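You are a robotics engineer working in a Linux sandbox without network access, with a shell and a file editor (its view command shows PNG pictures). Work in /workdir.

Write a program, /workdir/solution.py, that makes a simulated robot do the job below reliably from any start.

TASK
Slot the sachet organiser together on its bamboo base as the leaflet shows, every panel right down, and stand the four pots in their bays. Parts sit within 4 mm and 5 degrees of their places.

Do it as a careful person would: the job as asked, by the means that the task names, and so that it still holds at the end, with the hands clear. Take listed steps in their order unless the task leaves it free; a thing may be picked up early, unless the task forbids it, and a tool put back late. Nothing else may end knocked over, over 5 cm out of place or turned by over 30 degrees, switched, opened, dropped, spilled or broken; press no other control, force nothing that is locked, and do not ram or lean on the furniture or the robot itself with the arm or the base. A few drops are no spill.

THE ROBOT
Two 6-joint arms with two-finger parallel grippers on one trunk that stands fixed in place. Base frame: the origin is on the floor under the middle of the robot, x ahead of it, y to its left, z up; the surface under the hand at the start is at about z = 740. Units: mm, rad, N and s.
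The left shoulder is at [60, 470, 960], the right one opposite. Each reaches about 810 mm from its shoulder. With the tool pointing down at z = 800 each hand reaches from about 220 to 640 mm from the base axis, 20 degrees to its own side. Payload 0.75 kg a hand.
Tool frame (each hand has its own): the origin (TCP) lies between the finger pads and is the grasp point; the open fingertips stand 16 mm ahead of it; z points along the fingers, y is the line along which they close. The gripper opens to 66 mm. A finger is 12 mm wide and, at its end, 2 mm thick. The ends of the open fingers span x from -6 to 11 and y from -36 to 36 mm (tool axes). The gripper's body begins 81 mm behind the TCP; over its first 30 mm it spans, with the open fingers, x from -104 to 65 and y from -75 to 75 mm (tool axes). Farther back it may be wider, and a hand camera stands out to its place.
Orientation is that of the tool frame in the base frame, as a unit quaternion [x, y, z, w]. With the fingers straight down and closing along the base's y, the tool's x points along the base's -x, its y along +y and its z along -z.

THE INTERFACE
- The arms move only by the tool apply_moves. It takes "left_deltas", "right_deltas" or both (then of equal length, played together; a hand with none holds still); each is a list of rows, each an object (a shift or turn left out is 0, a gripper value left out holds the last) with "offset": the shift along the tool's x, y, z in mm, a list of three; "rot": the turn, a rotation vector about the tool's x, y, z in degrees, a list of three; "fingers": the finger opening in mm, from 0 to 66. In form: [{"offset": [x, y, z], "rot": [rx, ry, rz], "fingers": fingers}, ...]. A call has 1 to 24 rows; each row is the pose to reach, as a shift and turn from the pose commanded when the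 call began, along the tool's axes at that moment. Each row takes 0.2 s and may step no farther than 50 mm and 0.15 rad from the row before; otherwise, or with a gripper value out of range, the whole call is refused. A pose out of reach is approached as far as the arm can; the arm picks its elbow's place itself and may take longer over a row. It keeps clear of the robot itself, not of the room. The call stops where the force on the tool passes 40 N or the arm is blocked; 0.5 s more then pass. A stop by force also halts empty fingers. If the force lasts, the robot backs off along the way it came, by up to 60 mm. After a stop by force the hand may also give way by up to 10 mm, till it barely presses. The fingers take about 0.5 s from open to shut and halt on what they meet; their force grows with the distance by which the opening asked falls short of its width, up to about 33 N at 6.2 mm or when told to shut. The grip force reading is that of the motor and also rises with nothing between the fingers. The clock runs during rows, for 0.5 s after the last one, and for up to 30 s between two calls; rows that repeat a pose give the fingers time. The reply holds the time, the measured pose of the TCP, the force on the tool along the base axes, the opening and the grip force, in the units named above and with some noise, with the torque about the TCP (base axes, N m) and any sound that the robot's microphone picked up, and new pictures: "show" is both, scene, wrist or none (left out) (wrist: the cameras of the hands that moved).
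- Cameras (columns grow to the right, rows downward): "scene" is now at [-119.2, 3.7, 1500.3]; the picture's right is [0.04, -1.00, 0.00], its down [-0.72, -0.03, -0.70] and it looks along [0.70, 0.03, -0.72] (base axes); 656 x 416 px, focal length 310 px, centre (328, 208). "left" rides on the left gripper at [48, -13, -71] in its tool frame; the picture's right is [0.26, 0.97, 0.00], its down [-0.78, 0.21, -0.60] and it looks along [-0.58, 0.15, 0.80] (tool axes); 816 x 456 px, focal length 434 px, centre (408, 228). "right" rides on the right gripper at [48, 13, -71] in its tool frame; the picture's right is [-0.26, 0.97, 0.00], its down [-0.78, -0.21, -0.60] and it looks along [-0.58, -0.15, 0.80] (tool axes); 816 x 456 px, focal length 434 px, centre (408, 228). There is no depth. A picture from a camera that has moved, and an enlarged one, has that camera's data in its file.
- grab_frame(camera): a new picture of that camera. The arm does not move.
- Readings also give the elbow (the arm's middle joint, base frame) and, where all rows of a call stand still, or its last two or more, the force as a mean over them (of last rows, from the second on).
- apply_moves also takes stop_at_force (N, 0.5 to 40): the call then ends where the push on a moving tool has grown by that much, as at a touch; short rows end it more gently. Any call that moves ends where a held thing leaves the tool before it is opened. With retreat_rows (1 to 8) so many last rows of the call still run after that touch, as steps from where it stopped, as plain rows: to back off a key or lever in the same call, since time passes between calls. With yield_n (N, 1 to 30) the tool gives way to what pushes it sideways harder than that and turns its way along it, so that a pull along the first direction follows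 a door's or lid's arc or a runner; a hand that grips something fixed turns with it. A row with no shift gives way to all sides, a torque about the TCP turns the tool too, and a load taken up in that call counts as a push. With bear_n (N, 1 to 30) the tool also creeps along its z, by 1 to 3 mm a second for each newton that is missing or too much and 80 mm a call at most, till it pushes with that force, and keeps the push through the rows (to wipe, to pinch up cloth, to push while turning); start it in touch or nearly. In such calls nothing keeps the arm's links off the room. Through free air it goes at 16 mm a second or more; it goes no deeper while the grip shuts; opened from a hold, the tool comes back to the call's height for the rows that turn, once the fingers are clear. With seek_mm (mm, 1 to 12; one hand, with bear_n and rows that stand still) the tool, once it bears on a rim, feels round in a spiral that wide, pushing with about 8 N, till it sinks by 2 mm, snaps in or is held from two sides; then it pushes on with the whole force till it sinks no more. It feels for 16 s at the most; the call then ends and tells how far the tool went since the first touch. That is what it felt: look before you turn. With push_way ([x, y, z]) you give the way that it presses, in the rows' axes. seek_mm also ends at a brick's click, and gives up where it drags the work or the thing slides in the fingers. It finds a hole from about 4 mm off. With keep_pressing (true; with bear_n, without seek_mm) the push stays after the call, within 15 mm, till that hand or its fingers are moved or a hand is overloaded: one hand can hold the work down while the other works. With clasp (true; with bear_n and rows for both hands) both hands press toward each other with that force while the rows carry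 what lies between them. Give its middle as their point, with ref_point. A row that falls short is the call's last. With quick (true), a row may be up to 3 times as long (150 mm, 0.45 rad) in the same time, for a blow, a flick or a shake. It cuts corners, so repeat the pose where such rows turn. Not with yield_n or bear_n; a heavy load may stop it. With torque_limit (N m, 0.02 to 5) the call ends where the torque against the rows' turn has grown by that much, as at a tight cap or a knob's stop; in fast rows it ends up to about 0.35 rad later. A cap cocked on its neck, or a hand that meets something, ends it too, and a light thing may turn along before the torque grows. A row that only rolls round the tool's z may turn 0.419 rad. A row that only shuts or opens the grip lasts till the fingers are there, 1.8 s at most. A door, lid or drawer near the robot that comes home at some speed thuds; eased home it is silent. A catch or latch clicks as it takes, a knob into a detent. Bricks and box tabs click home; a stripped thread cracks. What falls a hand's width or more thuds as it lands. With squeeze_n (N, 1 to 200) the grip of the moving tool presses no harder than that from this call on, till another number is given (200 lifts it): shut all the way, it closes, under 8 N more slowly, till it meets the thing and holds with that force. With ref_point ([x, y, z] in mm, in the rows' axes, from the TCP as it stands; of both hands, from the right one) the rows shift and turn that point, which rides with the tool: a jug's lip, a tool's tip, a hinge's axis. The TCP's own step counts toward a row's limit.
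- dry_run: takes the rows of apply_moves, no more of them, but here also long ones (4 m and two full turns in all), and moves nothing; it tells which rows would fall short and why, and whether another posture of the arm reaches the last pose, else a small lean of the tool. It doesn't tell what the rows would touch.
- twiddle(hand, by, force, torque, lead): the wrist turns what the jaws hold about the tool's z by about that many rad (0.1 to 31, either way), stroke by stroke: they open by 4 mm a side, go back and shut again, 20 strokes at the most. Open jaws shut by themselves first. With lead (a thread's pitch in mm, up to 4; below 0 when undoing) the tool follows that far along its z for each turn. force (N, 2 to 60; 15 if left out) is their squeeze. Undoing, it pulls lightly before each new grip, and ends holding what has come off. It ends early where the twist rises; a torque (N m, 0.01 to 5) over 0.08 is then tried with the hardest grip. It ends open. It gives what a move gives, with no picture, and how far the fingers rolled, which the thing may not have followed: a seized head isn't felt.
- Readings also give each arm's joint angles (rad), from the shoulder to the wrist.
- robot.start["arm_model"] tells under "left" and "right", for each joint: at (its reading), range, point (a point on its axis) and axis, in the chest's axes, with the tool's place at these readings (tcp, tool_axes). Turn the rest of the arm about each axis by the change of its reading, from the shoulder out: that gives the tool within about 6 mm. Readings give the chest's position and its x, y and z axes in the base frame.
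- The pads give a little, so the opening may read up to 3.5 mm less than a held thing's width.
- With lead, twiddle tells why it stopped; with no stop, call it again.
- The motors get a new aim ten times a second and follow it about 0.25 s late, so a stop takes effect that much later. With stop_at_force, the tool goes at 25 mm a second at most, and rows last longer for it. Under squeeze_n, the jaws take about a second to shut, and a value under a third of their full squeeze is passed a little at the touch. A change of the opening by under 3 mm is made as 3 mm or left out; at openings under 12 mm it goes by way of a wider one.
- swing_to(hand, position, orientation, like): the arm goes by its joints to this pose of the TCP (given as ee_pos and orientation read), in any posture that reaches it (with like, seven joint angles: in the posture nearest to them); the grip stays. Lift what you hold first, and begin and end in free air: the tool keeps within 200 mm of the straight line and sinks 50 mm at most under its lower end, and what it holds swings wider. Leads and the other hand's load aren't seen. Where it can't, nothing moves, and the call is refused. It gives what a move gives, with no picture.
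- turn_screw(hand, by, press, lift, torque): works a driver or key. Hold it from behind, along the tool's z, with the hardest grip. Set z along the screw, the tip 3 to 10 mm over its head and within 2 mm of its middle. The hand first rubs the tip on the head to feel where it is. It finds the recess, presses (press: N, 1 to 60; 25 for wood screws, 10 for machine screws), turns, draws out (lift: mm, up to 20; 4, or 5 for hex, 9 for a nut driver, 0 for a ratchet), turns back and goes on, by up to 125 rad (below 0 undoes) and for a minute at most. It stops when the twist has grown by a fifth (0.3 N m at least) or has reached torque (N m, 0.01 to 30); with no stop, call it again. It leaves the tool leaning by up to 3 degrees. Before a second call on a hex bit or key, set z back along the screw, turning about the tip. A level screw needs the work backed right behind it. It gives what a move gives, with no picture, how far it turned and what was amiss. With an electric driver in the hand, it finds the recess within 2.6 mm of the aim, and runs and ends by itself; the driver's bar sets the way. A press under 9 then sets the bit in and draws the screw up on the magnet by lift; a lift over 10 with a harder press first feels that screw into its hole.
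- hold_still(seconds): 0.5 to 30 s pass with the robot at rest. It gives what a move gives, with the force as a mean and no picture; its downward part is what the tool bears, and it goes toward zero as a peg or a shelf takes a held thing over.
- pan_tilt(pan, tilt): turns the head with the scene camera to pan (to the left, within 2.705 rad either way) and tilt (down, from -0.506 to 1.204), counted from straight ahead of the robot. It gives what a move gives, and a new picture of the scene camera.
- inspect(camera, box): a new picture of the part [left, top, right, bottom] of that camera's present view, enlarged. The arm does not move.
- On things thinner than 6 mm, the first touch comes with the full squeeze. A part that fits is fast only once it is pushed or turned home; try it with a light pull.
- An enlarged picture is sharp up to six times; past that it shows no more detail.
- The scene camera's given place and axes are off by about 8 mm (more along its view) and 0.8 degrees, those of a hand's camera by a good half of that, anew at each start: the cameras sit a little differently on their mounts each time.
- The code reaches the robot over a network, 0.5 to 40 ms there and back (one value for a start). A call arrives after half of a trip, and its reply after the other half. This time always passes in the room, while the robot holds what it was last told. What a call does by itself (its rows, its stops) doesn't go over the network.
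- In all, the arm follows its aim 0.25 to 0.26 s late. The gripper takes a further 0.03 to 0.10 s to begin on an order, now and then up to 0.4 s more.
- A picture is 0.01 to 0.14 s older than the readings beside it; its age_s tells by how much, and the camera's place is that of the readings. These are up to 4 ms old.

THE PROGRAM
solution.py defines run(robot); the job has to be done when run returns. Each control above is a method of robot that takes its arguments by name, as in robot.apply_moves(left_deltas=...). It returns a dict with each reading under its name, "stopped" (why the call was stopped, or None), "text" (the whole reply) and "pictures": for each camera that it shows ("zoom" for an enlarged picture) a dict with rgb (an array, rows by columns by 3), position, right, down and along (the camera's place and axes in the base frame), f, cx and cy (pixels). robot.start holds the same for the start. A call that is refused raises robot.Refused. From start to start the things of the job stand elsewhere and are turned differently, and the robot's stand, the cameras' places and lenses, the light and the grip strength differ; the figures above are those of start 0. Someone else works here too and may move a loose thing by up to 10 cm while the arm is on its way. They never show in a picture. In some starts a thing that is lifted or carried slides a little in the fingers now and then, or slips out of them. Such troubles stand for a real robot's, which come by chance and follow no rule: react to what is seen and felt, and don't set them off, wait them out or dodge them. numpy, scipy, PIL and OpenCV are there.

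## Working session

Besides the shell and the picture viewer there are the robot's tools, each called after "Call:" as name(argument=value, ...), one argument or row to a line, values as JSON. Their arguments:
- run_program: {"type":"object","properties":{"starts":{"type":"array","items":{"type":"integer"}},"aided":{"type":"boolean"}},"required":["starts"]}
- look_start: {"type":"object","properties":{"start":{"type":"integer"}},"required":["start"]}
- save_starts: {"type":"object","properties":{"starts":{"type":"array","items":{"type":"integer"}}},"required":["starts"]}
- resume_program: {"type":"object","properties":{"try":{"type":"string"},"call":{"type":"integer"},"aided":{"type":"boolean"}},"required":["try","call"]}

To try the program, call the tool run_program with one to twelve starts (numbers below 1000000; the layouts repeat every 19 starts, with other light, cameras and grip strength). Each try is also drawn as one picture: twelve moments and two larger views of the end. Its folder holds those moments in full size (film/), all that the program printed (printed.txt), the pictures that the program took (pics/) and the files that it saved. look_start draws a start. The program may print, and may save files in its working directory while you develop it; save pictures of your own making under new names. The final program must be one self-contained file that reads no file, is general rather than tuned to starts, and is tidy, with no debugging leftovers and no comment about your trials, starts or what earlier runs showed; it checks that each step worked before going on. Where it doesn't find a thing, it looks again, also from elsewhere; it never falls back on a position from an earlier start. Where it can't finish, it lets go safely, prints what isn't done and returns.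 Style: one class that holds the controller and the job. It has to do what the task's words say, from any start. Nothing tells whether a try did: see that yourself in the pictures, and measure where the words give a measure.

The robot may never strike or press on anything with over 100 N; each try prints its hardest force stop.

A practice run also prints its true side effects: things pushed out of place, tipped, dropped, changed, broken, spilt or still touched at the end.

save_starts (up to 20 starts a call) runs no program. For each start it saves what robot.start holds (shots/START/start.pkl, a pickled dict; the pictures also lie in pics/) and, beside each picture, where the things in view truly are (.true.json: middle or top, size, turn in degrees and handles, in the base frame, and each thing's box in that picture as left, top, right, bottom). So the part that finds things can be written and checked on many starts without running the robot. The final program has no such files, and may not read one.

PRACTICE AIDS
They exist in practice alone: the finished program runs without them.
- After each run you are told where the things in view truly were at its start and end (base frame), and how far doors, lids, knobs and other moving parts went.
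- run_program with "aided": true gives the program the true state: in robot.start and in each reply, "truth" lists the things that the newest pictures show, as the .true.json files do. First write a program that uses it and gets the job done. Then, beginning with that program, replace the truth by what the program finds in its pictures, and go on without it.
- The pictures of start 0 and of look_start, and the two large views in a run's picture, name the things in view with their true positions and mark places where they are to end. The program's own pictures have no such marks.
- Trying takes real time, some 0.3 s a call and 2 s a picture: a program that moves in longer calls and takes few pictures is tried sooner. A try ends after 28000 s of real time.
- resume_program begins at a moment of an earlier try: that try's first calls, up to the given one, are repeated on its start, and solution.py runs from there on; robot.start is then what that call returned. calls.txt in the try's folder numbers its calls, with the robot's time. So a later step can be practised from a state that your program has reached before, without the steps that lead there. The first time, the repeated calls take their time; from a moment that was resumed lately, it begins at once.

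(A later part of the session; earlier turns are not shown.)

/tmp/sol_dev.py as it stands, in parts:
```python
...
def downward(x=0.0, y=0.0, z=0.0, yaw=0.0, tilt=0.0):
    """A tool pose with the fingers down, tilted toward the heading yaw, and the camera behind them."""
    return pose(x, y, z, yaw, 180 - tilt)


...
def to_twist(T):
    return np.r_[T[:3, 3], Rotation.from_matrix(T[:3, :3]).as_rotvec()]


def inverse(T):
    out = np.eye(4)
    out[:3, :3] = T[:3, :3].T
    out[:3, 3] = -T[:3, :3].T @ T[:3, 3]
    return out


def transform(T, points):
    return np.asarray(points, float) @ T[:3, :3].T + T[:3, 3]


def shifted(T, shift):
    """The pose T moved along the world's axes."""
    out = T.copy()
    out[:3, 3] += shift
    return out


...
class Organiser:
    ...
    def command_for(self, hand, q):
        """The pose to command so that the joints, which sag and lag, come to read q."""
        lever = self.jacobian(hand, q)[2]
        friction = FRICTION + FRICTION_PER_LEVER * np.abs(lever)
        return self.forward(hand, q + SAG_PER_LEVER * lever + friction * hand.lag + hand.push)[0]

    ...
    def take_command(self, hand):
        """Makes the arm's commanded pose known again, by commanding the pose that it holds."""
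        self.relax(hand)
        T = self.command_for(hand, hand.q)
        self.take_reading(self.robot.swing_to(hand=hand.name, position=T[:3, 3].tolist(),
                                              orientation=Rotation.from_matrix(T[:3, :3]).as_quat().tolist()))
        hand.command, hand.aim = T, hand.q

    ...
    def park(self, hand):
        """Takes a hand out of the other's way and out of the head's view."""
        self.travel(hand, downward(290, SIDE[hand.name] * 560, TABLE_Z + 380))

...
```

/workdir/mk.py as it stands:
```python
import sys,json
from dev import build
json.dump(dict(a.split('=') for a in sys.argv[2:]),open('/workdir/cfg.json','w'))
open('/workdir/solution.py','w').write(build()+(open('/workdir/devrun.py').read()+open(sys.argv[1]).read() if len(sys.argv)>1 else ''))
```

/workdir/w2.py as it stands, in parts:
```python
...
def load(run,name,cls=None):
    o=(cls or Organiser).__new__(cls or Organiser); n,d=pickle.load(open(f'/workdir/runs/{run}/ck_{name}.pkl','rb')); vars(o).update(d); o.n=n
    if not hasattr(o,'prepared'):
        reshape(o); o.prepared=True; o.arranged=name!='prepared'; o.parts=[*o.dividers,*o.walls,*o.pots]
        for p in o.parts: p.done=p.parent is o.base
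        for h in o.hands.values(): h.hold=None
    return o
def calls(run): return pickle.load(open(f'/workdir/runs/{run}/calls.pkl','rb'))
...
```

Call:
run_program(
  starts=[16,17,34,38,39,41,44,45],
  aided=true,
)

```text
start 16: the program ran to its end; ended at 768 s after 543 calls; force stops 0; side effects: none; picture: runs/019_start16/film.png
truly, at the start (base frame, mm): organiser base middle [487.0, 125.0, 749.0], turned -99.0 degrees; organiser divider middle [459.0, 510.0, 800.0], turned -88.0 degrees; organiser divider middle [460.0, 472.0, 800.0], turned -88.0 degrees; organiser divider middle [462.0, 434.0, 800.0], turned -88.0 degrees; organiser divider middle [463.0, 396.0, 800.0], turned -88.0 degrees; organiser divider middle [464.0, 358.0, 800.0], turned -88.0 degrees; notched organiser wall middle [491.0, -96.0, 767.0], turned -4.0 degrees; low organiser wall middle [486.0, -176.0, 778.0], turned -4.0 degrees; tall organiser wall middle [489.0, -136.0, 790.0], turned -4.0 degrees; yellow sugar pot middle [460.0, -300.0, 799.0], turned 114.0 degrees; green tea pot middle [319.0, 274.0, 799.0], turned 127.0 degrees; blue coffee pot middle [327.0, -292.0, 799.0], turned -8.0 degrees; red straw pot middle [304.0, 121.0, 799.0], turned -49.0 degrees; divider holder middle [462.0, 434.0, 749.0], turned -88.0 degrees; wall holder middle [489.0, -136.0, 748.0], turned -94.0 degrees; leaflet middle [750.0, 173.0, 873.0], turned -83.0 degrees
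truly, at the end (base frame, mm): organiser base middle [328.0, 106.0, 749.0], turned -90.0 degrees; organiser divider middle [326.0, -18.0, 800.0], turned -90.0 degrees; organiser divider middle [327.0, 44.0, 800.0], turned -90.0 degrees; organiser divider middle [327.0, 106.0, 800.0], turned -90.0 degrees; organiser divider middle [328.0, 168.0, 800.0], turned -90.0 degrees; organiser divider middle [328.0, 230.0, 800.0], turned -90.0 degrees; notched organiser wall middle [265.0, 107.0, 781.0], turned 90.0 degrees; low organiser wall middle [327.0, 106.0, 792.0], turned 90.0 degrees; tall organiser wall middle [389.0, 106.0, 804.0], turned 90.0 degrees; yellow sugar pot middle [358.0, 198.0, 817.0], turned 90.0 degrees; green tea pot middle [359.0, 136.0, 817.0], turned 90.0 degrees; blue coffee pot middle [359.0, 75.0, 817.0], turned 90.0 degrees; red straw pot middle [358.0, 11.0, 817.0], turned 0.0 degrees; divider holder middle [462.0, 434.0, 749.0], turned -88.0 degrees
solution.py:251: RuntimeWarning: Mean of empty slice.
  middle=R @ skin[:, :3].mean(axis=0))
  ret = um.true_divide(
The organiser is together and the pots stand in their bays.

start 17: the program ran to its end; ended at 808 s after 551 calls; force stops 0; side effects: none; picture: runs/019_start17/film.png
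truly, at the start (base frame, mm): organiser base middle [530.0, 102.0, 749.0], turned -85.0 degrees; organiser divider middle [497.0, 476.0, 800.0], turned -107.0 degrees; organiser divider middle [486.0, 440.0, 800.0], turned -107.0 degrees; organiser divider middle [474.0, 404.0, 800.0], turned -107.0 degrees; organiser divider middle [463.0, 367.0, 800.0], turned -107.0 degrees; organiser divider middle [452.0, 331.0, 800.0], turned -107.0 degrees; notched organiser wall middle [485.0, -105.0, 767.0], turned 0.0 degrees; low organiser wall middle [485.0, -185.0, 778.0], turned 0.0 degrees; tall organiser wall middle [485.0, -145.0, 790.0], turned 0.0 degrees; yellow sugar pot middle [621.0, -279.0, 799.0], turned -42.0 degrees; green tea pot middle [351.0, 121.0, 799.0], turned -70.0 degrees; blue coffee pot middle [405.0, -362.0, 799.0], turned -116.0 degrees; red straw pot middle [383.0, -19.0, 799.0], turned 100.0 degrees; divider holder middle [474.0, 404.0, 749.0], turned -107.0 degrees; wall holder middle [485.0, -145.0, 748.0], turned -90.0 degrees
truly, at the end (base frame, mm): organiser base middle [378.0, 91.0, 749.0], turned -93.0 degrees; organiser divider middle [372.0, -33.0, 800.0], turned -93.0 degrees; organiser divider middle [375.0, 29.0, 800.0], turned -93.0 degrees; organiser divider middle [377.0, 91.0, 800.0], turned -93.0 degrees; organiser divider middle [380.0, 153.0, 800.0], turned -92.0 degrees; organiser divider middle [383.0, 215.0, 800.0], turned -93.0 degrees; notched organiser wall middle [316.0, 94.0, 781.0], turned 87.0 degrees; low organiser wall middle [377.0, 91.0, 792.0], turned 87.0 degrees; tall organiser wall middle [440.0, 88.0, 804.0], turned 87.0 degrees; yellow sugar pot middle [414.0, 183.0, 817.0], turned -93.0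 degrees; green tea pot middle [411.0, 119.0, 817.0], turned -93.0 degrees; blue coffee pot middle [406.0, 60.0, 817.0], turned 178.0 degrees; red straw pot middle [404.0, -2.0, 817.0], turned 177.0 degrees; divider holder middle [474.0, 404.0, 749.0], turned -107.0 degrees
solution.py:251: RuntimeWarning: Mean of empty slice.
  middle=R @ skin[:, :3].mean(axis=0))
  ret = um.true_divide(
Mishap: the left arm was stopped: stopped in row 9 (left hand): the held thing left the tool; the commanded pose is now the measured one.
The organiser is together and the pots stand in their bays.

start 34: the program ran to its end; ended at 787 s after 555 calls; force stops 0; side effects: none; picture: runs/019_start34/film.png
truly, at the start (base frame, mm): organiser base middle [555.0, 50.0, 749.0], turned -90.0 degrees; organiser divider middle [612.0, 404.0, 800.0], turned -107.0 degrees; organiser divider middle [601.0, 367.0, 800.0], turned -107.0 degrees; organiser divider middle [590.0, 331.0, 800.0], turned -107.0 degrees; organiser divider middle [579.0, 295.0, 800.0], turned -107.0 degrees; organiser divider middle [567.0, 258.0, 800.0], turned -107.0 degrees; notched organiser wall middle [521.0, -157.0, 767.0], turned 3.0 degrees; low organiser wall middle [526.0, -236.0, 778.0], turned 3.0 degrees; tall organiser wall middle [524.0, -196.0, 790.0], turned 3.0 degrees; yellow sugar pot middle [642.0, -400.0, 799.0], turned 104.0 degrees; green tea pot middle [409.0, 136.0, 799.0], turned -88.0 degrees; blue coffee pot middle [497.0, -405.0, 799.0], turned 169.0 degrees; red straw pot middle [416.0, 45.0, 799.0], turned 121.0 degrees; wall holder middle [524.0, -196.0, 748.0], turned -87.0 degrees
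truly, at the end (base frame, mm): organiser base middle [438.0, 61.0, 749.0], turned -93.0 degrees; organiser divider middle [432.0, -63.0, 800.0], turned -93.0 degrees; organiser divider middle [435.0, -2.0, 800.0], turned -93.0 degrees; organiser divider middle [438.0, 60.0, 800.0], turned -93.0 degrees; organiser divider middle [441.0, 122.0, 800.0], turned -93.0 degrees; organiser divider middle [444.0, 184.0, 800.0], turned -93.0 degrees; notched organiser wall middle [376.0, 64.0, 781.0], turned 87.0 degrees; low organiser wall middle [438.0, 61.0, 793.0], turned 87.0 degrees; tall organiser wall middle [500.0, 57.0, 804.0], turned 87.0 degrees; yellow sugar pot middle [474.0, 150.0, 817.0], turned 87.0 degrees; green tea pot middle [471.0, 88.0, 817.0], turned -93.0 degrees; blue coffee pot middle [467.0, 28.0, 817.0], turned -93.0 degrees; red straw pot middle [464.0, -35.0, 817.0], turned 177.0 degrees
solution.py:251: RuntimeWarning: Mean of empty slice.
  middle=R @ skin[:, :3].mean(axis=0))
  ret = um.true_divide(
The organiser is together and the pots stand in their bays.

start 38: the program ran to its end; ended at 266 s after 173 calls; force stops 0; side effects: none; picture: runs/019_start38/film.png
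truly, at the start (base frame, mm): organiser base middle [453.0, 147.0, 749.0], turned -83.0 degrees; organiser divider middle [482.0, 497.0, 800.0], turned -86.0 degrees; organiser divider middle [485.0, 459.0, 800.0], turned -86.0 degrees; organiser divider middle [487.0, 421.0, 800.0], turned -86.0 degrees; organiser divider middle [490.0, 383.0, 800.0], turned -86.0 degrees; organiser divider middle [492.0, 346.0, 800.0], turned -86.0 degrees; notched organiser wall middle [435.0, -105.0, 767.0], turned 0.0 degrees; low organiser wall middle [435.0, -185.0, 778.0], turned 0.0 degrees; tall organiser wall middle [435.0, -145.0, 790.0], turned 0.0 degrees; yellow sugar pot middle [476.0, -358.0, 799.0], turned 63.0 degrees; green tea pot middle [301.0, 203.0, 799.0], turned -95.0 degrees; blue coffee pot middle [369.0, -274.0, 799.0], turned 91.0 degrees; red straw pot middle [298.0, -32.0, 799.0], turned -16.0 degrees; wall holder middle [435.0, -145.0, 748.0], turned -90.0 degrees; divider holder middle [487.0, 421.0, 749.0], turned -86.0 degrees; leaflet middle [727.0, 16.0, 873.0], turned -93.0 degrees
truly, at the end (base frame, mm): organiser base middle [453.0, 147.0, 749.0], turned -83.0 degrees; organiser divider middle [482.0, 497.0, 800.0], turned -86.0 degrees; organiser divider middle [485.0, 459.0, 800.0], turned -86.0 degrees; organiser divider middle [487.0, 421.0, 800.0], turned -86.0 degrees; organiser divider middle [490.0, 383.0, 800.0], turned -86.0 degrees; organiser divider middle [492.0, 346.0, 800.0], turned -86.0 degrees; notched organiser wall middle [435.0, -105.0, 767.0], turned 0.0 degrees; low organiser wall middle [435.0, -185.0, 778.0], turned 0.0 degrees; tall organiser wall middle [435.0, -145.0, 790.0], turned 0.0 degrees; yellow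 sugar pot middle [476.0, -358.0, 799.0], turned 63.0 degrees; green tea pot middle [286.0, 371.0, 799.0], turned -113.0 degrees; blue coffee pot middle [369.0, -274.0, 799.0], turned 91.0 degrees; red straw pot middle [290.0, -387.0, 799.0], turned -70.0 degrees; wall holder middle [435.0, -145.0, 748.0], turned -90.0 degrees; divider holder middle [487.0, 421.0, 749.0], turned -86.0 degrees
solution.py:251: RuntimeWarning: Mean of empty slice.
  middle=R @ skin[:, :3].mean(axis=0))
  ret = um.true_divide(
Mishap: the right arm was stopped: stopped in row 8 (right hand): the held thing left the tool; the commanded pose is now the measured one.
Mishap: row 1 steps farther than a row can; nothing moved.
Mishap: row 1 steps farther than a row can; nothing moved.
Mishap: row 1 steps farther than a row can; nothing moved.
Mishap: row 1 steps farther than a row can; nothing moved.
Mishap: row 1 steps farther than a row can; nothing moved.
Mishap: row 1 steps farther than a row can; nothing moved.
Mishap: row 1 steps farther than a row can; nothing moved.
Mishap: row 1 steps farther than a row can; nothing moved.
Mishap: row 1 steps farther than a row can; nothing moved.
Mishap: row 1 steps farther than a row can; nothing moved.
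Mishap: row 1 steps farther than a row can; nothing moved.
Mishap: row 1 steps farther than a row can; nothing moved.
Mishap: row 1 steps farther than a row can; nothing moved.
Not in place: divider, divider, divider, divider, divider, tall wall, low wall, notched wall, yellow pot, green pot, blue pot, red pot.

start 39: the program ran to its end; ended at 749 s after 516 calls; force stops 0; side effects: none; picture: runs/019_start39/film.png
truly, at the start (base frame, mm): organiser base middle [477.0, 36.0, 749.0], turned -89.0 degrees; organiser divider middle [552.0, 411.0, 800.0], turned -124.0 degrees; organiser divider middle [531.0, 379.0, 800.0], turned -124.0 degrees; organiser divider middle [510.0, 347.0, 800.0], turned -124.0 degrees; organiser divider middle [489.0, 316.0, 800.0], turned -124.0 degrees; organiser divider middle [467.0, 284.0, 800.0], turned -124.0 degrees; notched organiser wall middle [508.0, -197.0, 767.0], turned -19.0 degrees; low organiser wall middle [483.0, -273.0, 778.0], turned -19.0 degrees; tall organiser wall middle [495.0, -235.0, 790.0], turned -19.0 degrees; yellow sugar pot middle [572.0, -436.0, 799.0], turned 94.0 degrees; green tea pot middle [335.0, 173.0, 799.0], turned 0.0 degrees; blue coffee pot middle [468.0, -470.0, 799.0], turned 48.0 degrees; red straw pot middle [334.0, 8.0, 799.0], turned 128.0 degrees; divider holder middle [510.0, 347.0, 749.0], turned -124.0 degrees; wall holder middle [495.0, -235.0, 748.0], turned -109.0 degrees
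truly, at the end (base frame, mm): organiser base middle [416.0, 58.0, 749.0], turned -109.0 degrees; organiser divider middle [376.0, -60.0, 800.0], turned -109.0 degrees; organiser divider middle [396.0, -1.0, 800.0], turned -109.0 degrees; organiser divider middle [416.0, 57.0, 800.0], turned -109.0 degrees; organiser divider middle [436.0, 116.0, 800.0], turned -109.0 degrees; organiser divider middle [456.0, 175.0, 800.0], turned -109.0 degrees; notched organiser wall middle [357.0, 77.0, 781.0], turned 71.0 degrees; low organiser wall middle [416.0, 57.0, 792.0], turned 71.0 degrees; tall organiser wall middle [475.0, 37.0, 804.0], turned 71.0 degrees; yellow sugar pot middle [476.0, 136.0, 817.0], turned 71.0 degrees; green tea pot middle [456.0, 77.0, 817.0], turned -108.0 degrees; blue coffee pot middle [436.0, 18.0, 817.0], turned 71.0 degrees; red straw pot middle [416.0, -41.0, 817.0], turned 161.0 degrees
solution.py:251: RuntimeWarning: Mean of empty slice.
  middle=R @ skin[:, :3].mean(axis=0))
  ret = um.true_divide(
The organiser is together and the pots stand in their bays.

start 41: the program ran to its end; ended at 775 s after 534 calls; force stops 0; side effects: none; picture: runs/019_start41/film.png
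truly, at the start (base frame, mm): organiser base middle [489.0, 161.0, 749.0], turned -94.0 degrees; organiser divider middle [529.0, 558.0, 800.0], turned -81.0 degrees; organiser divider middle [535.0, 521.0, 800.0], turned -81.0 degrees; organiser divider middle [541.0, 483.0, 800.0], turned -81.0 degrees; organiser divider middle [546.0, 445.0, 800.0], turned -81.0 degrees; organiser divider middle [552.0, 408.0, 800.0], turned -81.0 degrees; notched organiser wall middle [527.0, -68.0, 767.0], turned 6.0 degrees; low organiser wall middle [536.0, -148.0, 778.0], turned 6.0 degrees; tall organiser wall middle [532.0, -108.0, 790.0], turned 6.0 degrees; yellow sugar pot middle [589.0, -250.0, 799.0], turned 24.0 degrees; green tea pot middle [330.0, 157.0, 799.0], turned -162.0 degrees; blue coffee pot middle [456.0, -288.0, 799.0], turned -127.0 degrees; red straw pot middle [326.0, 25.0, 799.0], turned 55.0 degrees; divider holder middle [541.0, 483.0, 749.0], turned -81.0 degrees; wall holder middle [532.0, -108.0, 748.0], turned -84.0 degrees
truly, at the end (base frame, mm): organiser base middle [378.0, 121.0, 749.0], turned -89.0 degrees; organiser divider middle [379.0, -4.0, 800.0], turned -89.0 degrees; organiser divider middle [378.0, 58.0, 800.0], turned -89.0 degrees; organiser divider middle [378.0, 120.0, 800.0], turned -89.0 degrees; organiser divider middle [377.0, 182.0, 800.0], turned -89.0 degrees; organiser divider middle [377.0, 244.0, 800.0], turned -89.0 degrees; notched organiser wall middle [315.0, 120.0, 781.0], turned 90.0 degrees; low organiser wall middle [378.0, 120.0, 792.0], turned 90.0 degrees; tall organiser wall middle [439.0, 121.0, 804.0], turned 90.0 degrees; yellow sugar pot middle [409.0, 212.0, 817.0], turned 1.0 degrees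; green tea pot middle [408.0, 150.0, 817.0], turned -179.0 degrees; blue coffee pot middle [409.0, 91.0, 817.0], turned -179.0 degrees; red straw pot middle [411.0, 26.0, 817.0], turned 1.0 degrees
solution.py:251: RuntimeWarning: Mean of empty slice.
  middle=R @ skin[:, :3].mean(axis=0))
  ret = um.true_divide(
The organiser is together and the pots stand in their bays.

start 44: the program ran to its end; ended at 747 s after 517 calls; force stops 0; side effects: none; picture: runs/019_start44/film.png
truly, at the start (base frame, mm): organiser base middle [540.0, 119.0, 749.0], turned -76.0 degrees; organiser divider middle [483.0, 489.0, 800.0], turned -93.0 degrees; organiser divider middle [481.0, 451.0, 800.0], turned -93.0 degrees; organiser divider middle [479.0, 413.0, 800.0], turned -93.0 degrees; organiser divider middle [476.0, 375.0, 800.0], turned -93.0 degrees; organiser divider middle [474.0, 337.0, 800.0], turned -93.0 degrees; notched organiser wall middle [530.0, -104.0, 767.0], turned 3.0 degrees; low organiser wall middle [534.0, -184.0, 778.0], turned 3.0 degrees; tall organiser wall middle [532.0, -144.0, 790.0], turned 3.0 degrees; yellow sugar pot middle [678.0, -288.0, 799.0], turned -157.0 degrees; green tea pot middle [341.0, 199.0, 799.0], turned -31.0 degrees; blue coffee pot middle [374.0, -352.0, 799.0], turned 113.0 degrees; red straw pot middle [365.0, 4.0, 799.0], turned 166.0 degrees; wall holder middle [532.0, -144.0, 748.0], turned -87.0 degrees; divider holder middle [479.0, 413.0, 749.0], turned -93.0 degrees
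truly, at the end (base frame, mm): organiser base middle [378.0, 89.0, 749.0], turned -91.0 degrees; organiser divider middle [375.0, -35.0, 800.0], turned -91.0 degrees; organiser divider middle [377.0, 27.0, 800.0], turned -91.0 degrees; organiser divider middle [378.0, 89.0, 800.0], turned -91.0 degrees; organiser divider middle [380.0, 151.0, 800.0], turned -91.0 degrees; organiser divider middle [381.0, 213.0, 800.0], turned -91.0 degrees; notched organiser wall middle [316.0, 90.0, 781.0], turned 89.0 degrees; low organiser wall middle [378.0, 88.0, 792.0], turned 89.0 degrees; tall organiser wall middle [440.0, 87.0, 804.0], turned 89.0 degrees; yellow sugar pot middle [412.0, 181.0, 817.0], turned 179.0 degrees; green tea pot middle [410.0, 118.0, 817.0], turned -91.0 degrees; blue coffee pot middle [409.0, 58.0, 817.0], turned 180.0 degrees; red straw pot middle [407.0, -3.0, 817.0], turned 179.0 degrees; divider holder middle [479.0, 413.0, 749.0], turned -93.0 degrees
solution.py:251: RuntimeWarning: Mean of empty slice.
  middle=R @ skin[:, :3].mean(axis=0))
  ret = um.true_divide(
The organiser is together and the pots stand in their bays.

start 45: the program ran to its end; ended at 786 s after 538 calls; force stops 0; side effects: none; picture: runs/019_start45/film.png
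truly, at the start (base frame, mm): organiser base middle [534.0, 176.0, 749.0], turned -84.0 degrees; organiser divider middle [515.0, 539.0, 800.0], turned -94.0 degrees; organiser divider middle [512.0, 501.0, 800.0], turned -94.0 degrees; organiser divider middle [510.0, 464.0, 800.0], turned -94.0 degrees; organiser divider middle [507.0, 426.0, 800.0], turned -94.0 degrees; organiser divider middle [505.0, 388.0, 800.0], turned -94.0 degrees; notched organiser wall middle [552.0, -37.0, 767.0], turned 0.0 degrees; low organiser wall middle [553.0, -117.0, 778.0], turned 0.0 degrees; tall organiser wall middle [552.0, -77.0, 790.0], turned 0.0 degrees; yellow sugar pot middle [640.0, -233.0, 799.0], turned -156.0 degrees; green tea pot middle [363.0, 265.0, 799.0], turned -63.0 degrees; blue coffee pot middle [464.0, -226.0, 799.0], turned -90.0 degrees; red straw pot middle [366.0, 170.0, 799.0], turned -42.0 degrees; wall holder middle [552.0, -77.0, 748.0], turned -90.0 degrees; divider holder middle [510.0, 464.0, 749.0], turned -94.0 degrees
truly, at the end (base frame, mm): organiser base middle [380.0, 155.0, 749.0], turned -93.0 degrees; organiser divider middle [374.0, 31.0, 800.0], turned -93.0 degrees; organiser divider middle [377.0, 93.0, 800.0], turned -93.0 degrees; organiser divider middle [380.0, 155.0, 800.0], turned -92.0 degrees; organiser divider middle [383.0, 217.0, 800.0], turned -93.0 degrees; organiser divider middle [386.0, 279.0, 800.0], turned -93.0 degrees; notched organiser wall middle [318.0, 158.0, 781.0], turned 87.0 degrees; low organiser wall middle [380.0, 155.0, 793.0], turned 87.0 degrees; tall organiser wall middle [442.0, 152.0, 804.0], turned 87.0 degrees; yellow sugar pot middle [415.0, 247.0, 817.0], turned -92.0 degrees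; green tea pot middle [413.0, 183.0, 817.0], turned -93.0 degrees; blue coffee pot middle [410.0, 124.0, 817.0], turned -92.0 degrees; red straw pot middle [407.0, 61.0, 817.0], turned -92.0 degrees; divider holder middle [510.0, 463.0, 749.0], turned -94.0 degrees
solution.py:251: RuntimeWarning: Mean of empty slice.
  middle=R @ skin[:, :3].mean(axis=0))
  ret = um.true_divide(
The organiser is together and the pots stand in their bays.
```

```bash
cd /workdir; grep -n -A14 "TROUBLE" runs/019_start38/log.txt | grep -v checkpoint | head -24 | cut -c1-260; echo; grep -v checkpoint runs/019_start17/log.txt | grep -B3 -A26 TROUBLE | cut -c1-220; python3 - <<'EOF'
import pickle
C=pickle.load(open('/workdir/runs/019_start38/calls.pkl','rb'))
for n,k,kw,r in C[-40:]:
    if k in('swing_to',) or r.get('stopped'): print(n,k,kw if k=='swing_to' else '',r['text'][:400])
EOF
```

```text
9:[81 118s] TROUBLE Trouble('the right arm was stopped: stopped in row 8 (right hand): the held thing left the tool; the commanded pose is now the measured one') at ['arrange', 'shift_pot', 'take', 'lift', 'glide', 'glide', 'follow', 'drive']
11-[81 118s] STOCK
12-[82 121s] LOSE red pot
13-[86 129s] look base [ 0. -0.  0.  0.  0. -0.] | 1.00/715 min 1.00
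14-[87 129s] look divide [-0.6  1.3  0.   0.   0.  -0.6] | 0.86/115 0.90/114 min 0.83
15-[88 129s] look wall h [-0.1 -0.1  0.   0.   0.   0.2] | 0.84/160 0.94/102 min 0.84
16-[89 129s] look yellow [-2.3  0.1  0.   0.   0.  -3.6] | 0.91/100 min 0.91
17-[90 129s] look green  [-0.2 -0.5  0.   0.   0.  -0.6] | 0.89/132 min 0.89
18-[91 129s] look blue p [ 0.  -0.1  0.   0.   0.   1.4] | 0.98/126 min 0.98
20-[102 152s] RECOGNISE red pot True red_pot 0.81/318 model [293.6 -25.9 799.2] tilt 0 truth red straw pot [296.0, -32.0, 799.0] yaw -16.0 tilt 0
21-[102 152s] TAKE red pot right w55 tilt 0 tips [ 0.  0. 99.] cost 1.0
22-[106 165s] look red po [-0.1  0.8  0.   0.   0.  -3.7] r 1.0/3.1 | 0.95/224 min 0.95
23-[109 169s] grip right red pot 54.2 20.6
--
32:[144 246s] TROUBLE Refused('row 1 steps farther than a row can; nothing moved') at ['arrange', 'shift_pot', 'fetch', 'take', 'grip', 'grip', 'glide', 'glide', 'follow', 'drive', 'g', 'call', '_answer']
34-[144 246s] STOCK
35:[145 248s] TROUBLE in stock Refused('row 1 steps farther than a row can; nothing moved') at ['lift', 'glide', 'glide', 'follow', 'drive', 'g', 'call', '_answer']
37-[145 248s] STOCK
38:[146 250s] TROUBLE in stock Refused('row 1 steps farther than a row can; nothing moved') at ['lift', 'glide', 'glide', 'follow', 'drive', 'g', 'call', '_answer']
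40-[146 250s] STOCK
41:[147 252s] TROUBLE in stock Refused('row 1 steps farther than a row can; nothing moved') at ['lift', 'glide', 'glide', 'follow', 'drive', 'g', 'call', '_answer']
43-[147 252s] STOCK
44:[148 254s] TROUBLE in stock Refused('row 1 steps farther than a row can; nothing moved') at ['lift', 'glide', 'glide', 'follow', 'drive', 'g', 'call', '_answer']
46-[148 254s] STOCK

[483 697s] TAKE yellow pot left w55 tilt 0 tips [ 0.  0. 99.] cost 1.2
[487 706s] look yellow [0.1 0.1 0.  0.  0.  0.4] l 1.3/1.5 | 0.97/243 min 0.97
[489 710s] grip left yellow pot 54.3 23.1
[491 713s] TROUBLE Trouble('the left arm was stopped: stopped in row 9 (left hand): the held thing left the tool; the commanded pose is now the measured one') at ['put_in', 'put_in', 'take', 'lift', 'glide', 'glide', 'fo
[491 713s] STOCK
[491 713s] LOSE yellow pot
[496 724s] look base [-0.2 -0.2  0.   0.   0.   0. ] | 0.84/306 0.65/69 min 0.35
[497 724s] look divide [0.5 0.1 0.  0.  0.  0.9] | 0.97/218 min 0.97
[498 724s] look wall h [ 0.8 -1.5  0.   0.   0.  -0.1] | 0.90/205 min 0.90
[509 745s] RECOGNISE yellow pot True yellow_pot 0.87/198 model [466.  606.3 801.1] tilt 0 truth yellow sugar pot [464.0, 612.0, 799.0] yaw 20.0 tilt 0
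[509 745s] PUT yellow pot
[510 755s] TAKE yellow pot left w55 tilt 0 tips [ 0.  0. 99.] cost 1.2
[514 759s] look yellow [ 0.8 -2.   0.   0.   0.   7.2] l 1.4/2.4 | 0.88/241 min 0.88
[517 764s] grip left yellow pot 54.3 23.0
[523 774s] look base [0.4 0.6 0.  0.  0.  0.8] yellow [-0.2  0.5 -0.1  2.6  1.   1.4] l 0.8/0.3 r 2.8/4.1 | 0.82/186 0.93/255 min 0.65
[523 774s]   sight yellow pot 128.0 [ -0.3   0.2 127.6   5.    4.2   1.3] [[-6.9, 5.7, -3.1]]
[524 777s]   settle 0 [ 0.5 -0.9 -1.2  0.3 -0.9 -1. ]
[528 779s] look base [-0.1  0.   0.   0.   0.  -0. ] yellow [-0.7 -0.3  0.1 -1.9  3.4 -0.5] l 0.3/0.9 r 0.2/1.4 | 0.72/190 0.91/255 min 0.44
[528 779s]   sight yellow pot 81.3 [-2.  -0.3 81.  -0.8  4.9 -1.5] [[0.4, -0.5, 1.8]]
[529 781s]   settle 0 [ 0.  -0.6 -1.1 -0.2 -0.6 -0.9]
[533 784s] look base [-0.1 -0.1  0.   0.   0.  -0.4] yellow [-0.1  0.3 -0.   2.1  0.7  0.3] l 0.6/2.2 r 0.7/0.4 | 0.65/198 0.89/224 min 0.56
[533 784s]   sight yellow pot 57.2 [ 0.7  1.4 57.   4.   0.1  2.5] [[1.0, -0.4, 2.6]]
[537 789s] look base [-0.1  0.1  0.   0.   0.  -0. ] yellow [ 1.8  4.1 -0.9 18.8 -7.1 12. ] l 0.8/1.9 r 0.4/0.1 | 0.75/186 0.77/151 min 0.47
[537 789s]   sight yellow pot -0.3 [ 2.1  4.6 -1.6 21.8 -6.4 13.3] [[1.1, -1.0, 9.6]]
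[543 795s] look base [ 0.1 -0.   0.   0.   0.  -0.1] yellow [ -0.6  -1.5   0.9 -10.6   2.7  -9.9] l 1.1/2.0 r 0.6/1.4 | 0.65/212 0.83/180 min 0.46
[543 795s]   sight yellow pot -0.0 [ 1.5  3.1 -0.7 11.3 -3.7  3.4] []
[543 795s] STOCK
[548 808s] look base [-0.2 -0.1  0.   0.   0.   0.7] | 0.83/304 0.73/44 min 0.42
[549 808s] look divide [-0.2 -0.   0.   0.   0.  -0.1] | 0.97/216 min 0.97
[550 808s] look wall h [1.5 1.  0.  0.  0.  0.6] | 0.84/205 min 0.84
```

```bash
cd /workdir; sed -n 23,33p runs/019_start38/log.txt | cut -c1-200; python3 - <<'EOF'
from w2 import *
C=calls('019_start38')
for n,k,kw,r in C[135:147]:
    d=kw.get('left_deltas') or kw.get('right_deltas')
    print(n,k,[a for a in kw if 'delt' in a],len(d) if d else '',np.array(d[0]['offset']) if d else '',np.array(d[0]['rot']) if d else '',r['left_ee_pos'],r['right_ee_pos'],r.get('stopped'))
o=load('019_start38','trouble2')
for h in o.hands.values(): print(h.name,h.q,h.aim,h.push,h.lag,to_twist(inverse(h.command)@o.command_for(h,h.q)))
p=o.pots[0]; print(p.T)
EOF
```

```text
[109 169s] grip right red pot 54.2 20.6
[118 186s] look red po [ 1.6  0.6  0.   0.   0.  -1.4] r 1.4/1.8 | 0.88/222 min 0.88
[119 190s] TAKE green pot left w55 tilt 0 tips [ 0.  0. 99.] cost 1.0
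[123 194s] look green  [ 0.2  1.2 -1.3  5.3  4.5 -1.7] l 0.3/1.2 | 0.94/233 min 0.94
[126 199s] grip left green pot 54.2 21.0
[134 210s] look green  [-2.5  0.8  0.   0.   0.   1.7] l 1.0/1.9 | 0.87/221 min 0.87
[135 233s] TAKE blue pot right w55 tilt 61 tips [ 0.  0. 70.] cost 7.5
[140 242s] look blue p [ 0.4  0.2 -0.1  4.   3.7  1.8] r 1.3/6.4 | 0.95/199 min 0.95
[144 246s] grip right blue pot 66.0 0.1
[144 246s] TROUBLE Refused('row 1 steps farther than a row can; nothing moved') at ['arrange', 'shift_pot', 'fetch', 'take', 'grip', 'grip', 'glide', 'glide', 'follow', 'drive', 'g', 'call', '_answer'
[144 246s] checkpoint trouble2
136 apply_moves ['right_deltas'] 24 [-2.17  2.6  14.16] [ 0.65  2.28 -1.89] [301.3, 550.3, 1117.8] [360.2, -370.2, 944.5] None
137 apply_moves ['right_deltas'] 10 [-14.07  -5.14  -6.63] [ 3.74 -0.85 -4.71] [301.3, 550.4, 1118.2] [302.5, -277.8, 877.7] None
138 apply_moves ['right_deltas'] 6 [1.93 0.12 3.64] [-0.32  0.1   0.57] [301.3, 550.4, 1118.3] [304.9, -278.3, 875.6] NoneTraceback (most recent call last):
  File "<stdin>", line 5, in <module>
KeyError: 'left_ee_pos'
```

```bash
cd /workdir; python3 - <<'EOF'
from w2 import *
C=calls('019_start38')
for n,k,kw,r in C[136:147]:
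    d=kw.get('left_deltas') or kw.get('right_deltas')
    print(n,k,[a for a in kw if 'delt' in a],len(d) if d else '',np.array(d[0]['offset']) if d else '',np.array(d[0]['rot']) if d else '',r.get('right_ee_pos'),r.get('right_joint angles'),r.get('stopped'),r['text'][:100] if 'short' in r['text'] else '')
o=load('019_start38','trouble2')
for h in o.hands.values(): print(h.name,h.q,h.aim,h.push,h.lag,to_twist(inverse(h.command)@o.command_for(h,h.q)))
print(h.limits)
print(C[141][3]['text'])
EOF
```

```text
137 apply_moves ['right_deltas'] 10 [-14.07  -5.14  -6.63] [ 3.74 -0.85 -4.71] [302.5, -277.8, 877.7] [1.211, 0.073, 0.0, 2.649, -1.662, 0.93, -0.435] None time_s: 240.9
left_ee_pos: [301.3, 550.4, 1118.2]
left_orientation: [0.003, 1.0, 0.0, -0.007]
left_c
138 apply_moves ['right_deltas'] 6 [1.93 0.12 3.64] [-0.32  0.1   0.57] [304.9, -278.3, 875.6] [1.201, 0.084, 0.0, 2.649, -1.682, 0.927, -0.428] None time_s: 241.8
left_ee_pos: [301.3, 550.4, 1118.3]
left_orientation: [0.003, 1.0, 0.0, -0.007]
left_c
139 inspect []    None None None 
140 inspect []    None None None 
141 apply_moves ['right_deltas'] 3 [-6.31  2.36 -0.8 ] [-0.11 -1.2  -1.57] [305.0, -278.2, 875.6] [1.201, 0.084, 0.0, 2.649, -1.684, 0.927, -0.428] None time_s: 242.6
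left_ee_pos: [301.3, 550.7, 1118.1]
left_orientation: [0.003, 1.0, 0.0, -0.007]
left_c
142 apply_moves ['right_deltas'] 3 [ 1.14 -0.16  3.84] [-0.18  0.34  0.52] [305.0, -278.1, 875.6] [1.201, 0.084, 0.0, 2.649, -1.684, 0.927, -0.428] None time_s: 243.3
left_ee_pos: [301.3, 550.7, 1118.2]
left_orientation: [0.002, 1.0, 0.0, -0.006]
left_c
143 apply_moves ['right_deltas'] 3 [ 1.71 -1.11  0.27] [0.05 0.39 0.15] [306.0, -276.9, 875.9] [1.199, 0.089, 0.0, 2.644, -1.686, 0.932, -0.421] None 
144 apply_moves ['right_deltas'] 3 [ 0.6   0.07 -0.16] [0.01 0.09 0.05] [306.1, -276.8, 876.0] [1.199, 0.089, 0.0, 2.644, -1.686, 0.932, -0.419] None 
145 apply_moves ['left_deltas'] 9 [-2.03 -1.78  0.98] [-0.1   0.4  -0.06] [306.3, -276.5, 876.2] [1.199, 0.089, 0.0, 2.642, -1.686, 0.932, -0.419] None 
146 apply_moves ['left_deltas'] 9 [ 0.35 -0.77  0.73] [-0.18 -0.08 -0.12] [306.5, -276.3, 876.2] [1.199, 0.089, 0.0, 2.642, -1.684, 0.932, -0.419] None 
147 apply_moves ['left_deltas'] 8 [-0.78  0.21  1.86] [ 0.02 -0.05 -0.25] [306.6, -276.1, 876.3] [1.199, 0.091, 0.0, 2.642, -1.684, 0.934, -0.419] None 
left [-0.32 -0.32  1.71 -0.01  1.77 -0.33] [-0.33 -0.32  1.7  -0.    1.77 -0.33] [0. 0. 0. 0. 0. 0.] [-1.   -1.   -1.   -0.68  1.   -1.  ] [ 0.17 -0.88  0.07 -0.01 -0.   -0.  ]
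right [ 1.2   0.09  2.64 -1.69  0.93 -0.42] [ 1.03  0.41  2.57 -2.03  0.93 -0.12] [0. 0. 0. 0. 0. 0.] [-1.  1. -1. -1.  1.  1.] [ 44.03  -5.24 -41.09   0.     0.02   0.02]
[[-3.05  3.05]
 [-1.82  1.22]
 [ 0.03  3.11]
 [-3.05  3.05]
 [-1.83  2.2 ]
 [-3.05  3.05]]
time_s: 243.3
left_ee_pos: [301.3, 550.7, 1118.2]
left_orientation: [0.002, 1.0, 0.0, -0.006]
left_contact_force: [0.9, -0.4, -1.0]
left_ft_torque: [-0.01, -0.07, 0.04]
left_finger_gap: 66.0
left_grasp_force: 0.0
left_joint angles: [-0.319, -0.321, 0.0, 1.709, -0.005, 1.766, -0.325]
left_elbow: [23.9, 458.2, 1262.9]
right_ee_pos: [305.0, -278.1, 875.6]
right_orientation: [0.871, -0.016, 0.492, -0.016]
right_contact_force: [-1.3, -2.1, 2.0]
right_ft_torque: [-0.06, -0.07, -0.01]
right_finger_gap: 66.0
right_grasp_force: 0.0
right_joint angles: [1.201, 0.084, 0.0, 2.649, -1.684, 0.927, -0.428]
right_elbow: [90.9, -390.9, 1254.0]
right hand out of reach, approached as far as the arm can: row 1 (row 1: the arm would meet the robot's body; short by 4.0 mm and 0.017 rad)
right joints allow a turn about the tool's z of: [3.491, -2.618]
chest position: [0.1, -0.2, 960.2]
chest axes: [[1.0, 0.0, 0.0], [0.0, 1.0, 0.0], [0.0, 0.0, 1.0]]
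head pan, tilt: [0.082, 0.82]
```

```bash
cd /workdir; python3 - <<'EOF'
import pickle,glob
for f in sorted(glob.glob('runs/01[6-9]*/calls.pkl')):
    C=pickle.load(open(f,'rb')); h=[(n,[l for l in r['text'].split('\n') if 'out of reach' in l][0][:200]) for n,k,kw,r in C if 'out of reach' in r.get('text','')]
    if h: print(f,len(h),h[:2])
print([k for k in C[50][3]])
EOF
cat > x6.py <<'EOF'
import re
class Test(Dev):
    def go(s):
        for h in s.hands.values(): s.take_command(h)
        for h in s.hands.values(): s.park(h)
        h=s.right; out=[]
        for tilt,yaw in((0,0),(30,0),(60,0),(60,60),(60,-60),(85,80)):
          for y in(-600,-450,-300,-150,0):
            res=[]
            for z in(860,920,980,1040,1100,1160):
                rows=[]; xs=list(range(300,60,-10))
                for x in xs:
                    T=downward(yaw=yaw,tilt=tilt); T=shifted(T,np.array([x,y,z])-transform(T,h.wrist))
                    t=to_twist(inverse(h.command)@T); rows.append({'offset':t[:3].tolist(),'rot':np.degrees(t[3:]).tolist()})
                try: r=s.robot.dry_run(right_deltas=rows); txt=r['text']
                except s.robot.Refused as e: txt='REF'+str(e)
                out.append((tilt,yaw,y,z,txt))
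        pickle.dump(out,open('dry.pkl','wb'))
EOF
python3 mk.py x6.py
```

```text
runs/019_start38/calls.pkl 4 [(137, "right hand out of reach, approached as far as the arm can: row 8 (row 8: the arm would meet the robot's body; short by 10.0 mm and 0.0 rad)"), (138, "right hand out of reach, approached as far as the arm can: row 2 (row 2: the arm would meet the robot's body; short by 3.0 mm and 0.0 rad)")]
['stopped', 'text', 'time_s', 'left_ee_pos', 'left_orientation', 'left_contact_force', 'left_ft_torque', 'left_finger_gap', 'left_grasp_force', 'left_joint angles', 'left_elbow', 'right_ee_pos', 'right_orientation', 'right_contact_force', 'right_ft_torque', 'right_finger_gap', 'right_grasp_force', 'right_joint angles', 'right_elbow', "right joints allow a turn about the tool's z of", 'chest position', 'chest axes', 'head pan, tilt', 'truth']
```

Call:
run_program(
  starts=[0],
  aided=true,
)

```text
start 0: the program ran to its end; ended at 10 s after 184 calls; force stops 0; side effects: none; picture: runs/020_start0/film.png
truly, at the start (base frame, mm): organiser base middle [453.0, 147.0, 749.0], turned -83.0 degrees; organiser divider middle [483.0, 497.0, 800.0], turned -86.0 degrees; organiser divider middle [485.0, 459.0, 800.0], turned -86.0 degrees; organiser divider middle [487.0, 421.0, 800.0], turned -86.0 degrees; organiser divider middle [490.0, 383.0, 800.0], turned -86.0 degrees; organiser divider middle [492.0, 345.0, 800.0], turned -86.0 degrees; notched organiser wall middle [435.0, -105.0, 767.0], turned 0.0 degrees; low organiser wall middle [435.0, -185.0, 778.0], turned 0.0 degrees; tall organiser wall middle [435.0, -145.0, 790.0], turned 0.0 degrees; yellow sugar pot middle [476.0, -358.0, 799.0], turned 63.0 degrees; green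 tea pot middle [301.0, 203.0, 799.0], turned -95.0 degrees; blue coffee pot middle [368.0, -274.0, 799.0], turned 91.0 degrees; red straw pot middle [298.0, -32.0, 799.0], turned -17.0 degrees; wall holder middle [435.0, -145.0, 748.0], turned -90.0 degrees; divider holder middle [487.0, 421.0, 749.0], turned -86.0 degrees; leaflet middle [727.0, 16.0, 873.0], turned -93.0 degrees
truly, at the end (base frame, mm): organiser base middle [453.0, 147.0, 749.0], turned -83.0 degrees; organiser divider middle [483.0, 497.0, 800.0], turned -86.0 degrees; organiser divider middle [485.0, 459.0, 800.0], turned -86.0 degrees; organiser divider middle [487.0, 421.0, 800.0], turned -86.0 degrees; organiser divider middle [490.0, 383.0, 800.0], turned -86.0 degrees; organiser divider middle [492.0, 345.0, 800.0], turned -86.0 degrees; notched organiser wall middle [435.0, -105.0, 767.0], turned 0.0 degrees; low organiser wall middle [435.0, -185.0, 778.0], turned 0.0 degrees; tall organiser wall middle [435.0, -145.0, 790.0], turned 0.0 degrees; yellow sugar pot middle [476.0, -358.0, 799.0], turned 63.0 degrees; green tea pot middle [301.0, 203.0, 799.0], turned -95.0 degrees; blue coffee pot middle [368.0, -274.0, 799.0], turned 91.0 degrees; red straw pot middle [298.0, -32.0, 799.0], turned -17.0 degrees; divider holder middle [487.0, 421.0, 749.0], turned -86.0 degrees
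```

```bash
cd /workdir; python3 - <<'EOF'
import pickle,re
D=pickle.load(open('runs/020_start0/dry.pkl','rb'))
print(D[14][4][:700])
cur=None
for tilt,yaw,y,z,t in D:
    if (tilt,yaw,y)!=cur: print(); print(tilt,yaw,y,end=': '); cur=(tilt,yaw,y)
    m=re.findall(r'row (\d+): ([^;]*); short by ([\d.]+)',t)
    print('%10s'%('%d%s'%(310-10*int(m[0][0]),'B' if 'body' in m[0][1] else m[0][1][:6]) if m else t[:6]),end='')
EOF
```

```text
right hand would fall short: row 11, 12, 13, 14, 15, 16, 17, 18, 19, 20, 21, 22, 23, 24 (row 11: the arm would meet the robot's body; short by 6.0 mm and 0.0 rad; no clear posture reaches the last pose from here)

0 0 -600:       190B      230B      200B      180B      100B    every 
0 0 -450:       190B      230B      230B      190B      170B      120B
0 0 -300:       200B      240B      200B      180B    every     every 
0 0 -150:       200B      240B      200B      180B    every     every 
0 0 0:       200B      240B      200B      180B    every     every 
30 0 -600:  260joint       170B      120B       80B    every     every 
30 0 -450:       180B 300the ar 300the ar      140B       70B    every 
30 0 -300:  220joint       170B      120B    every     every     every 
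30 0 -150:       190B      170B      120B    every     every     every 
30 0 0:       190B      170B      120B    every     every     every 
60 0 -600:  280joint  180joint     every     every     every     every 
60 0 -450:  300the ar 300the ar      120B    every  300the ar    every 
60 0 -300:  240joint       110B    every     every     every     every 
60 0 -150:       180B      100B    every     every     every     every 
60 0 0:       190B      100B    every     every     every     every 
60 60 -600:  260joint       190B      160B      120B      100B  70joint 
60 60 -450:  300joint  230joint       120B  70the ar    every     every 
60 60 -300:  260joint  200joint  170joint  150joint  150joint     every 
60 60 -150:  240joint  240joint  230joint  230joint  240the ar    every 
60 60 0:       190B      170B    every     every     every     every 
60 -60 -600:  280joint  210joint  130joint  130joint  130the ar    every 
60 -60 -450:  300joint  230joint       140B      110B    every     every 
60 -60 -300:  230joint       180B      150B      100B       80B    every 
60 -60 -150:       190B      170B    every     every     every     every 
60 -60 0:       190B      170B    every     every     every  120joint 
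85 80 -600:  270joint       210B      170B      160B 140joint  160joint 
85 80 -450:  300joint  230joint       120B    every     every     every 
85 80 -300:  250joint  170joint  110joint   90joint   80joint   80joint 
85 80 -150:       220B 140joint  120joint  120joint  110joint  110joint 
85 80 0:       230B 150joint  140joint  140joint  130joint  130joint 
```

```bash
cd /workdir; python3 - <<'EOF'
import pickle,re
D=pickle.load(open('runs/020_start0/dry.pkl','rb'))
for tilt,yaw,y,z,t in D:
    m=re.findall(r'row (\d+): ([^;]*); short by ([\d.]+)',t)
    if m and m[0][1].startswith('the ar') and 'body' not in m[0][1]: print(tilt,yaw,y,z,t[:260])
EOF
grep -n "out of reach\|short by" -r runs/00*/printed.txt 2>/dev/null | head -3
```

```text
30 0 -450 920 right hand would fall short: row 1, 2, 3, 4, 5, 6, 7, 8, 9, 10, 14, 15, 16, 17, 18, 19, 20, 21, 22, 23, 24 (row 1: the arm can't take that pose from this posture; short by 57.0 mm and 0.07 rad; no clear posture reaches the last pose from here)
30 0 -450 980 right hand would fall short: row 1, 2, 3, 4, 5, 6, 7, 15, 16, 17, 18, 19, 20, 21, 22, 23, 24 (row 1: the arm can't take that pose from this posture; short by 17.0 mm and 0.017 rad; no clear posture reaches the last pose from here)
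60 0 -450 860 right hand would fall short: row 1, 2, 3, 4, 5, 6, 7, 8, 9, 10, 11, 12, 13, 14, 15, 16, 17, 18, 19, 20, 21, 22, 23, 24 (row 1: the arm can't take that pose from this posture; short by 148.0 mm and 0.367 rad; no clear posture reaches the last pose from here)
60 0 -450 920 right hand would fall short: row 1, 2, 3, 4, 5, 6, 7, 8, 9, 10, 11, 12, 13, 14, 15, 16, 17, 18, 19, 20, 21, 22, 23, 24 (row 1: the arm can't take that pose from this posture; short by 109.0 mm and 0.314 rad; no clear posture reaches the last pose from here)
60 0 -450 1100 right hand would fall short: row 1, 2, 3, 4, 5 (row 1: the arm can't take that pose from this posture; short by 16.0 mm and 0.07 rad; another posture of the arm reaches the last pose)
60 60 -450 1040 right hand would fall short: row 24 (row 24: the arm can't take that pose from this posture; short by 6.0 mm and 0.0 rad; another posture of the arm reaches the last pose)
60 60 -150 1100 right hand would fall short: row 7, 8, 9, 10, 11, 12, 13 (row 7: the arm can't take that pose from this posture; short by 6.0 mm and 0.0 rad; another posture of the arm reaches the last pose)
60 -60 -600 1100 right hand would fall short: row 18, 19, 20, 21, 22, 23, 24 (row 18: the arm can't take that pose from this posture; short by 8.0 mm and 0.0 rad; another posture of the arm reaches the last pose)
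```

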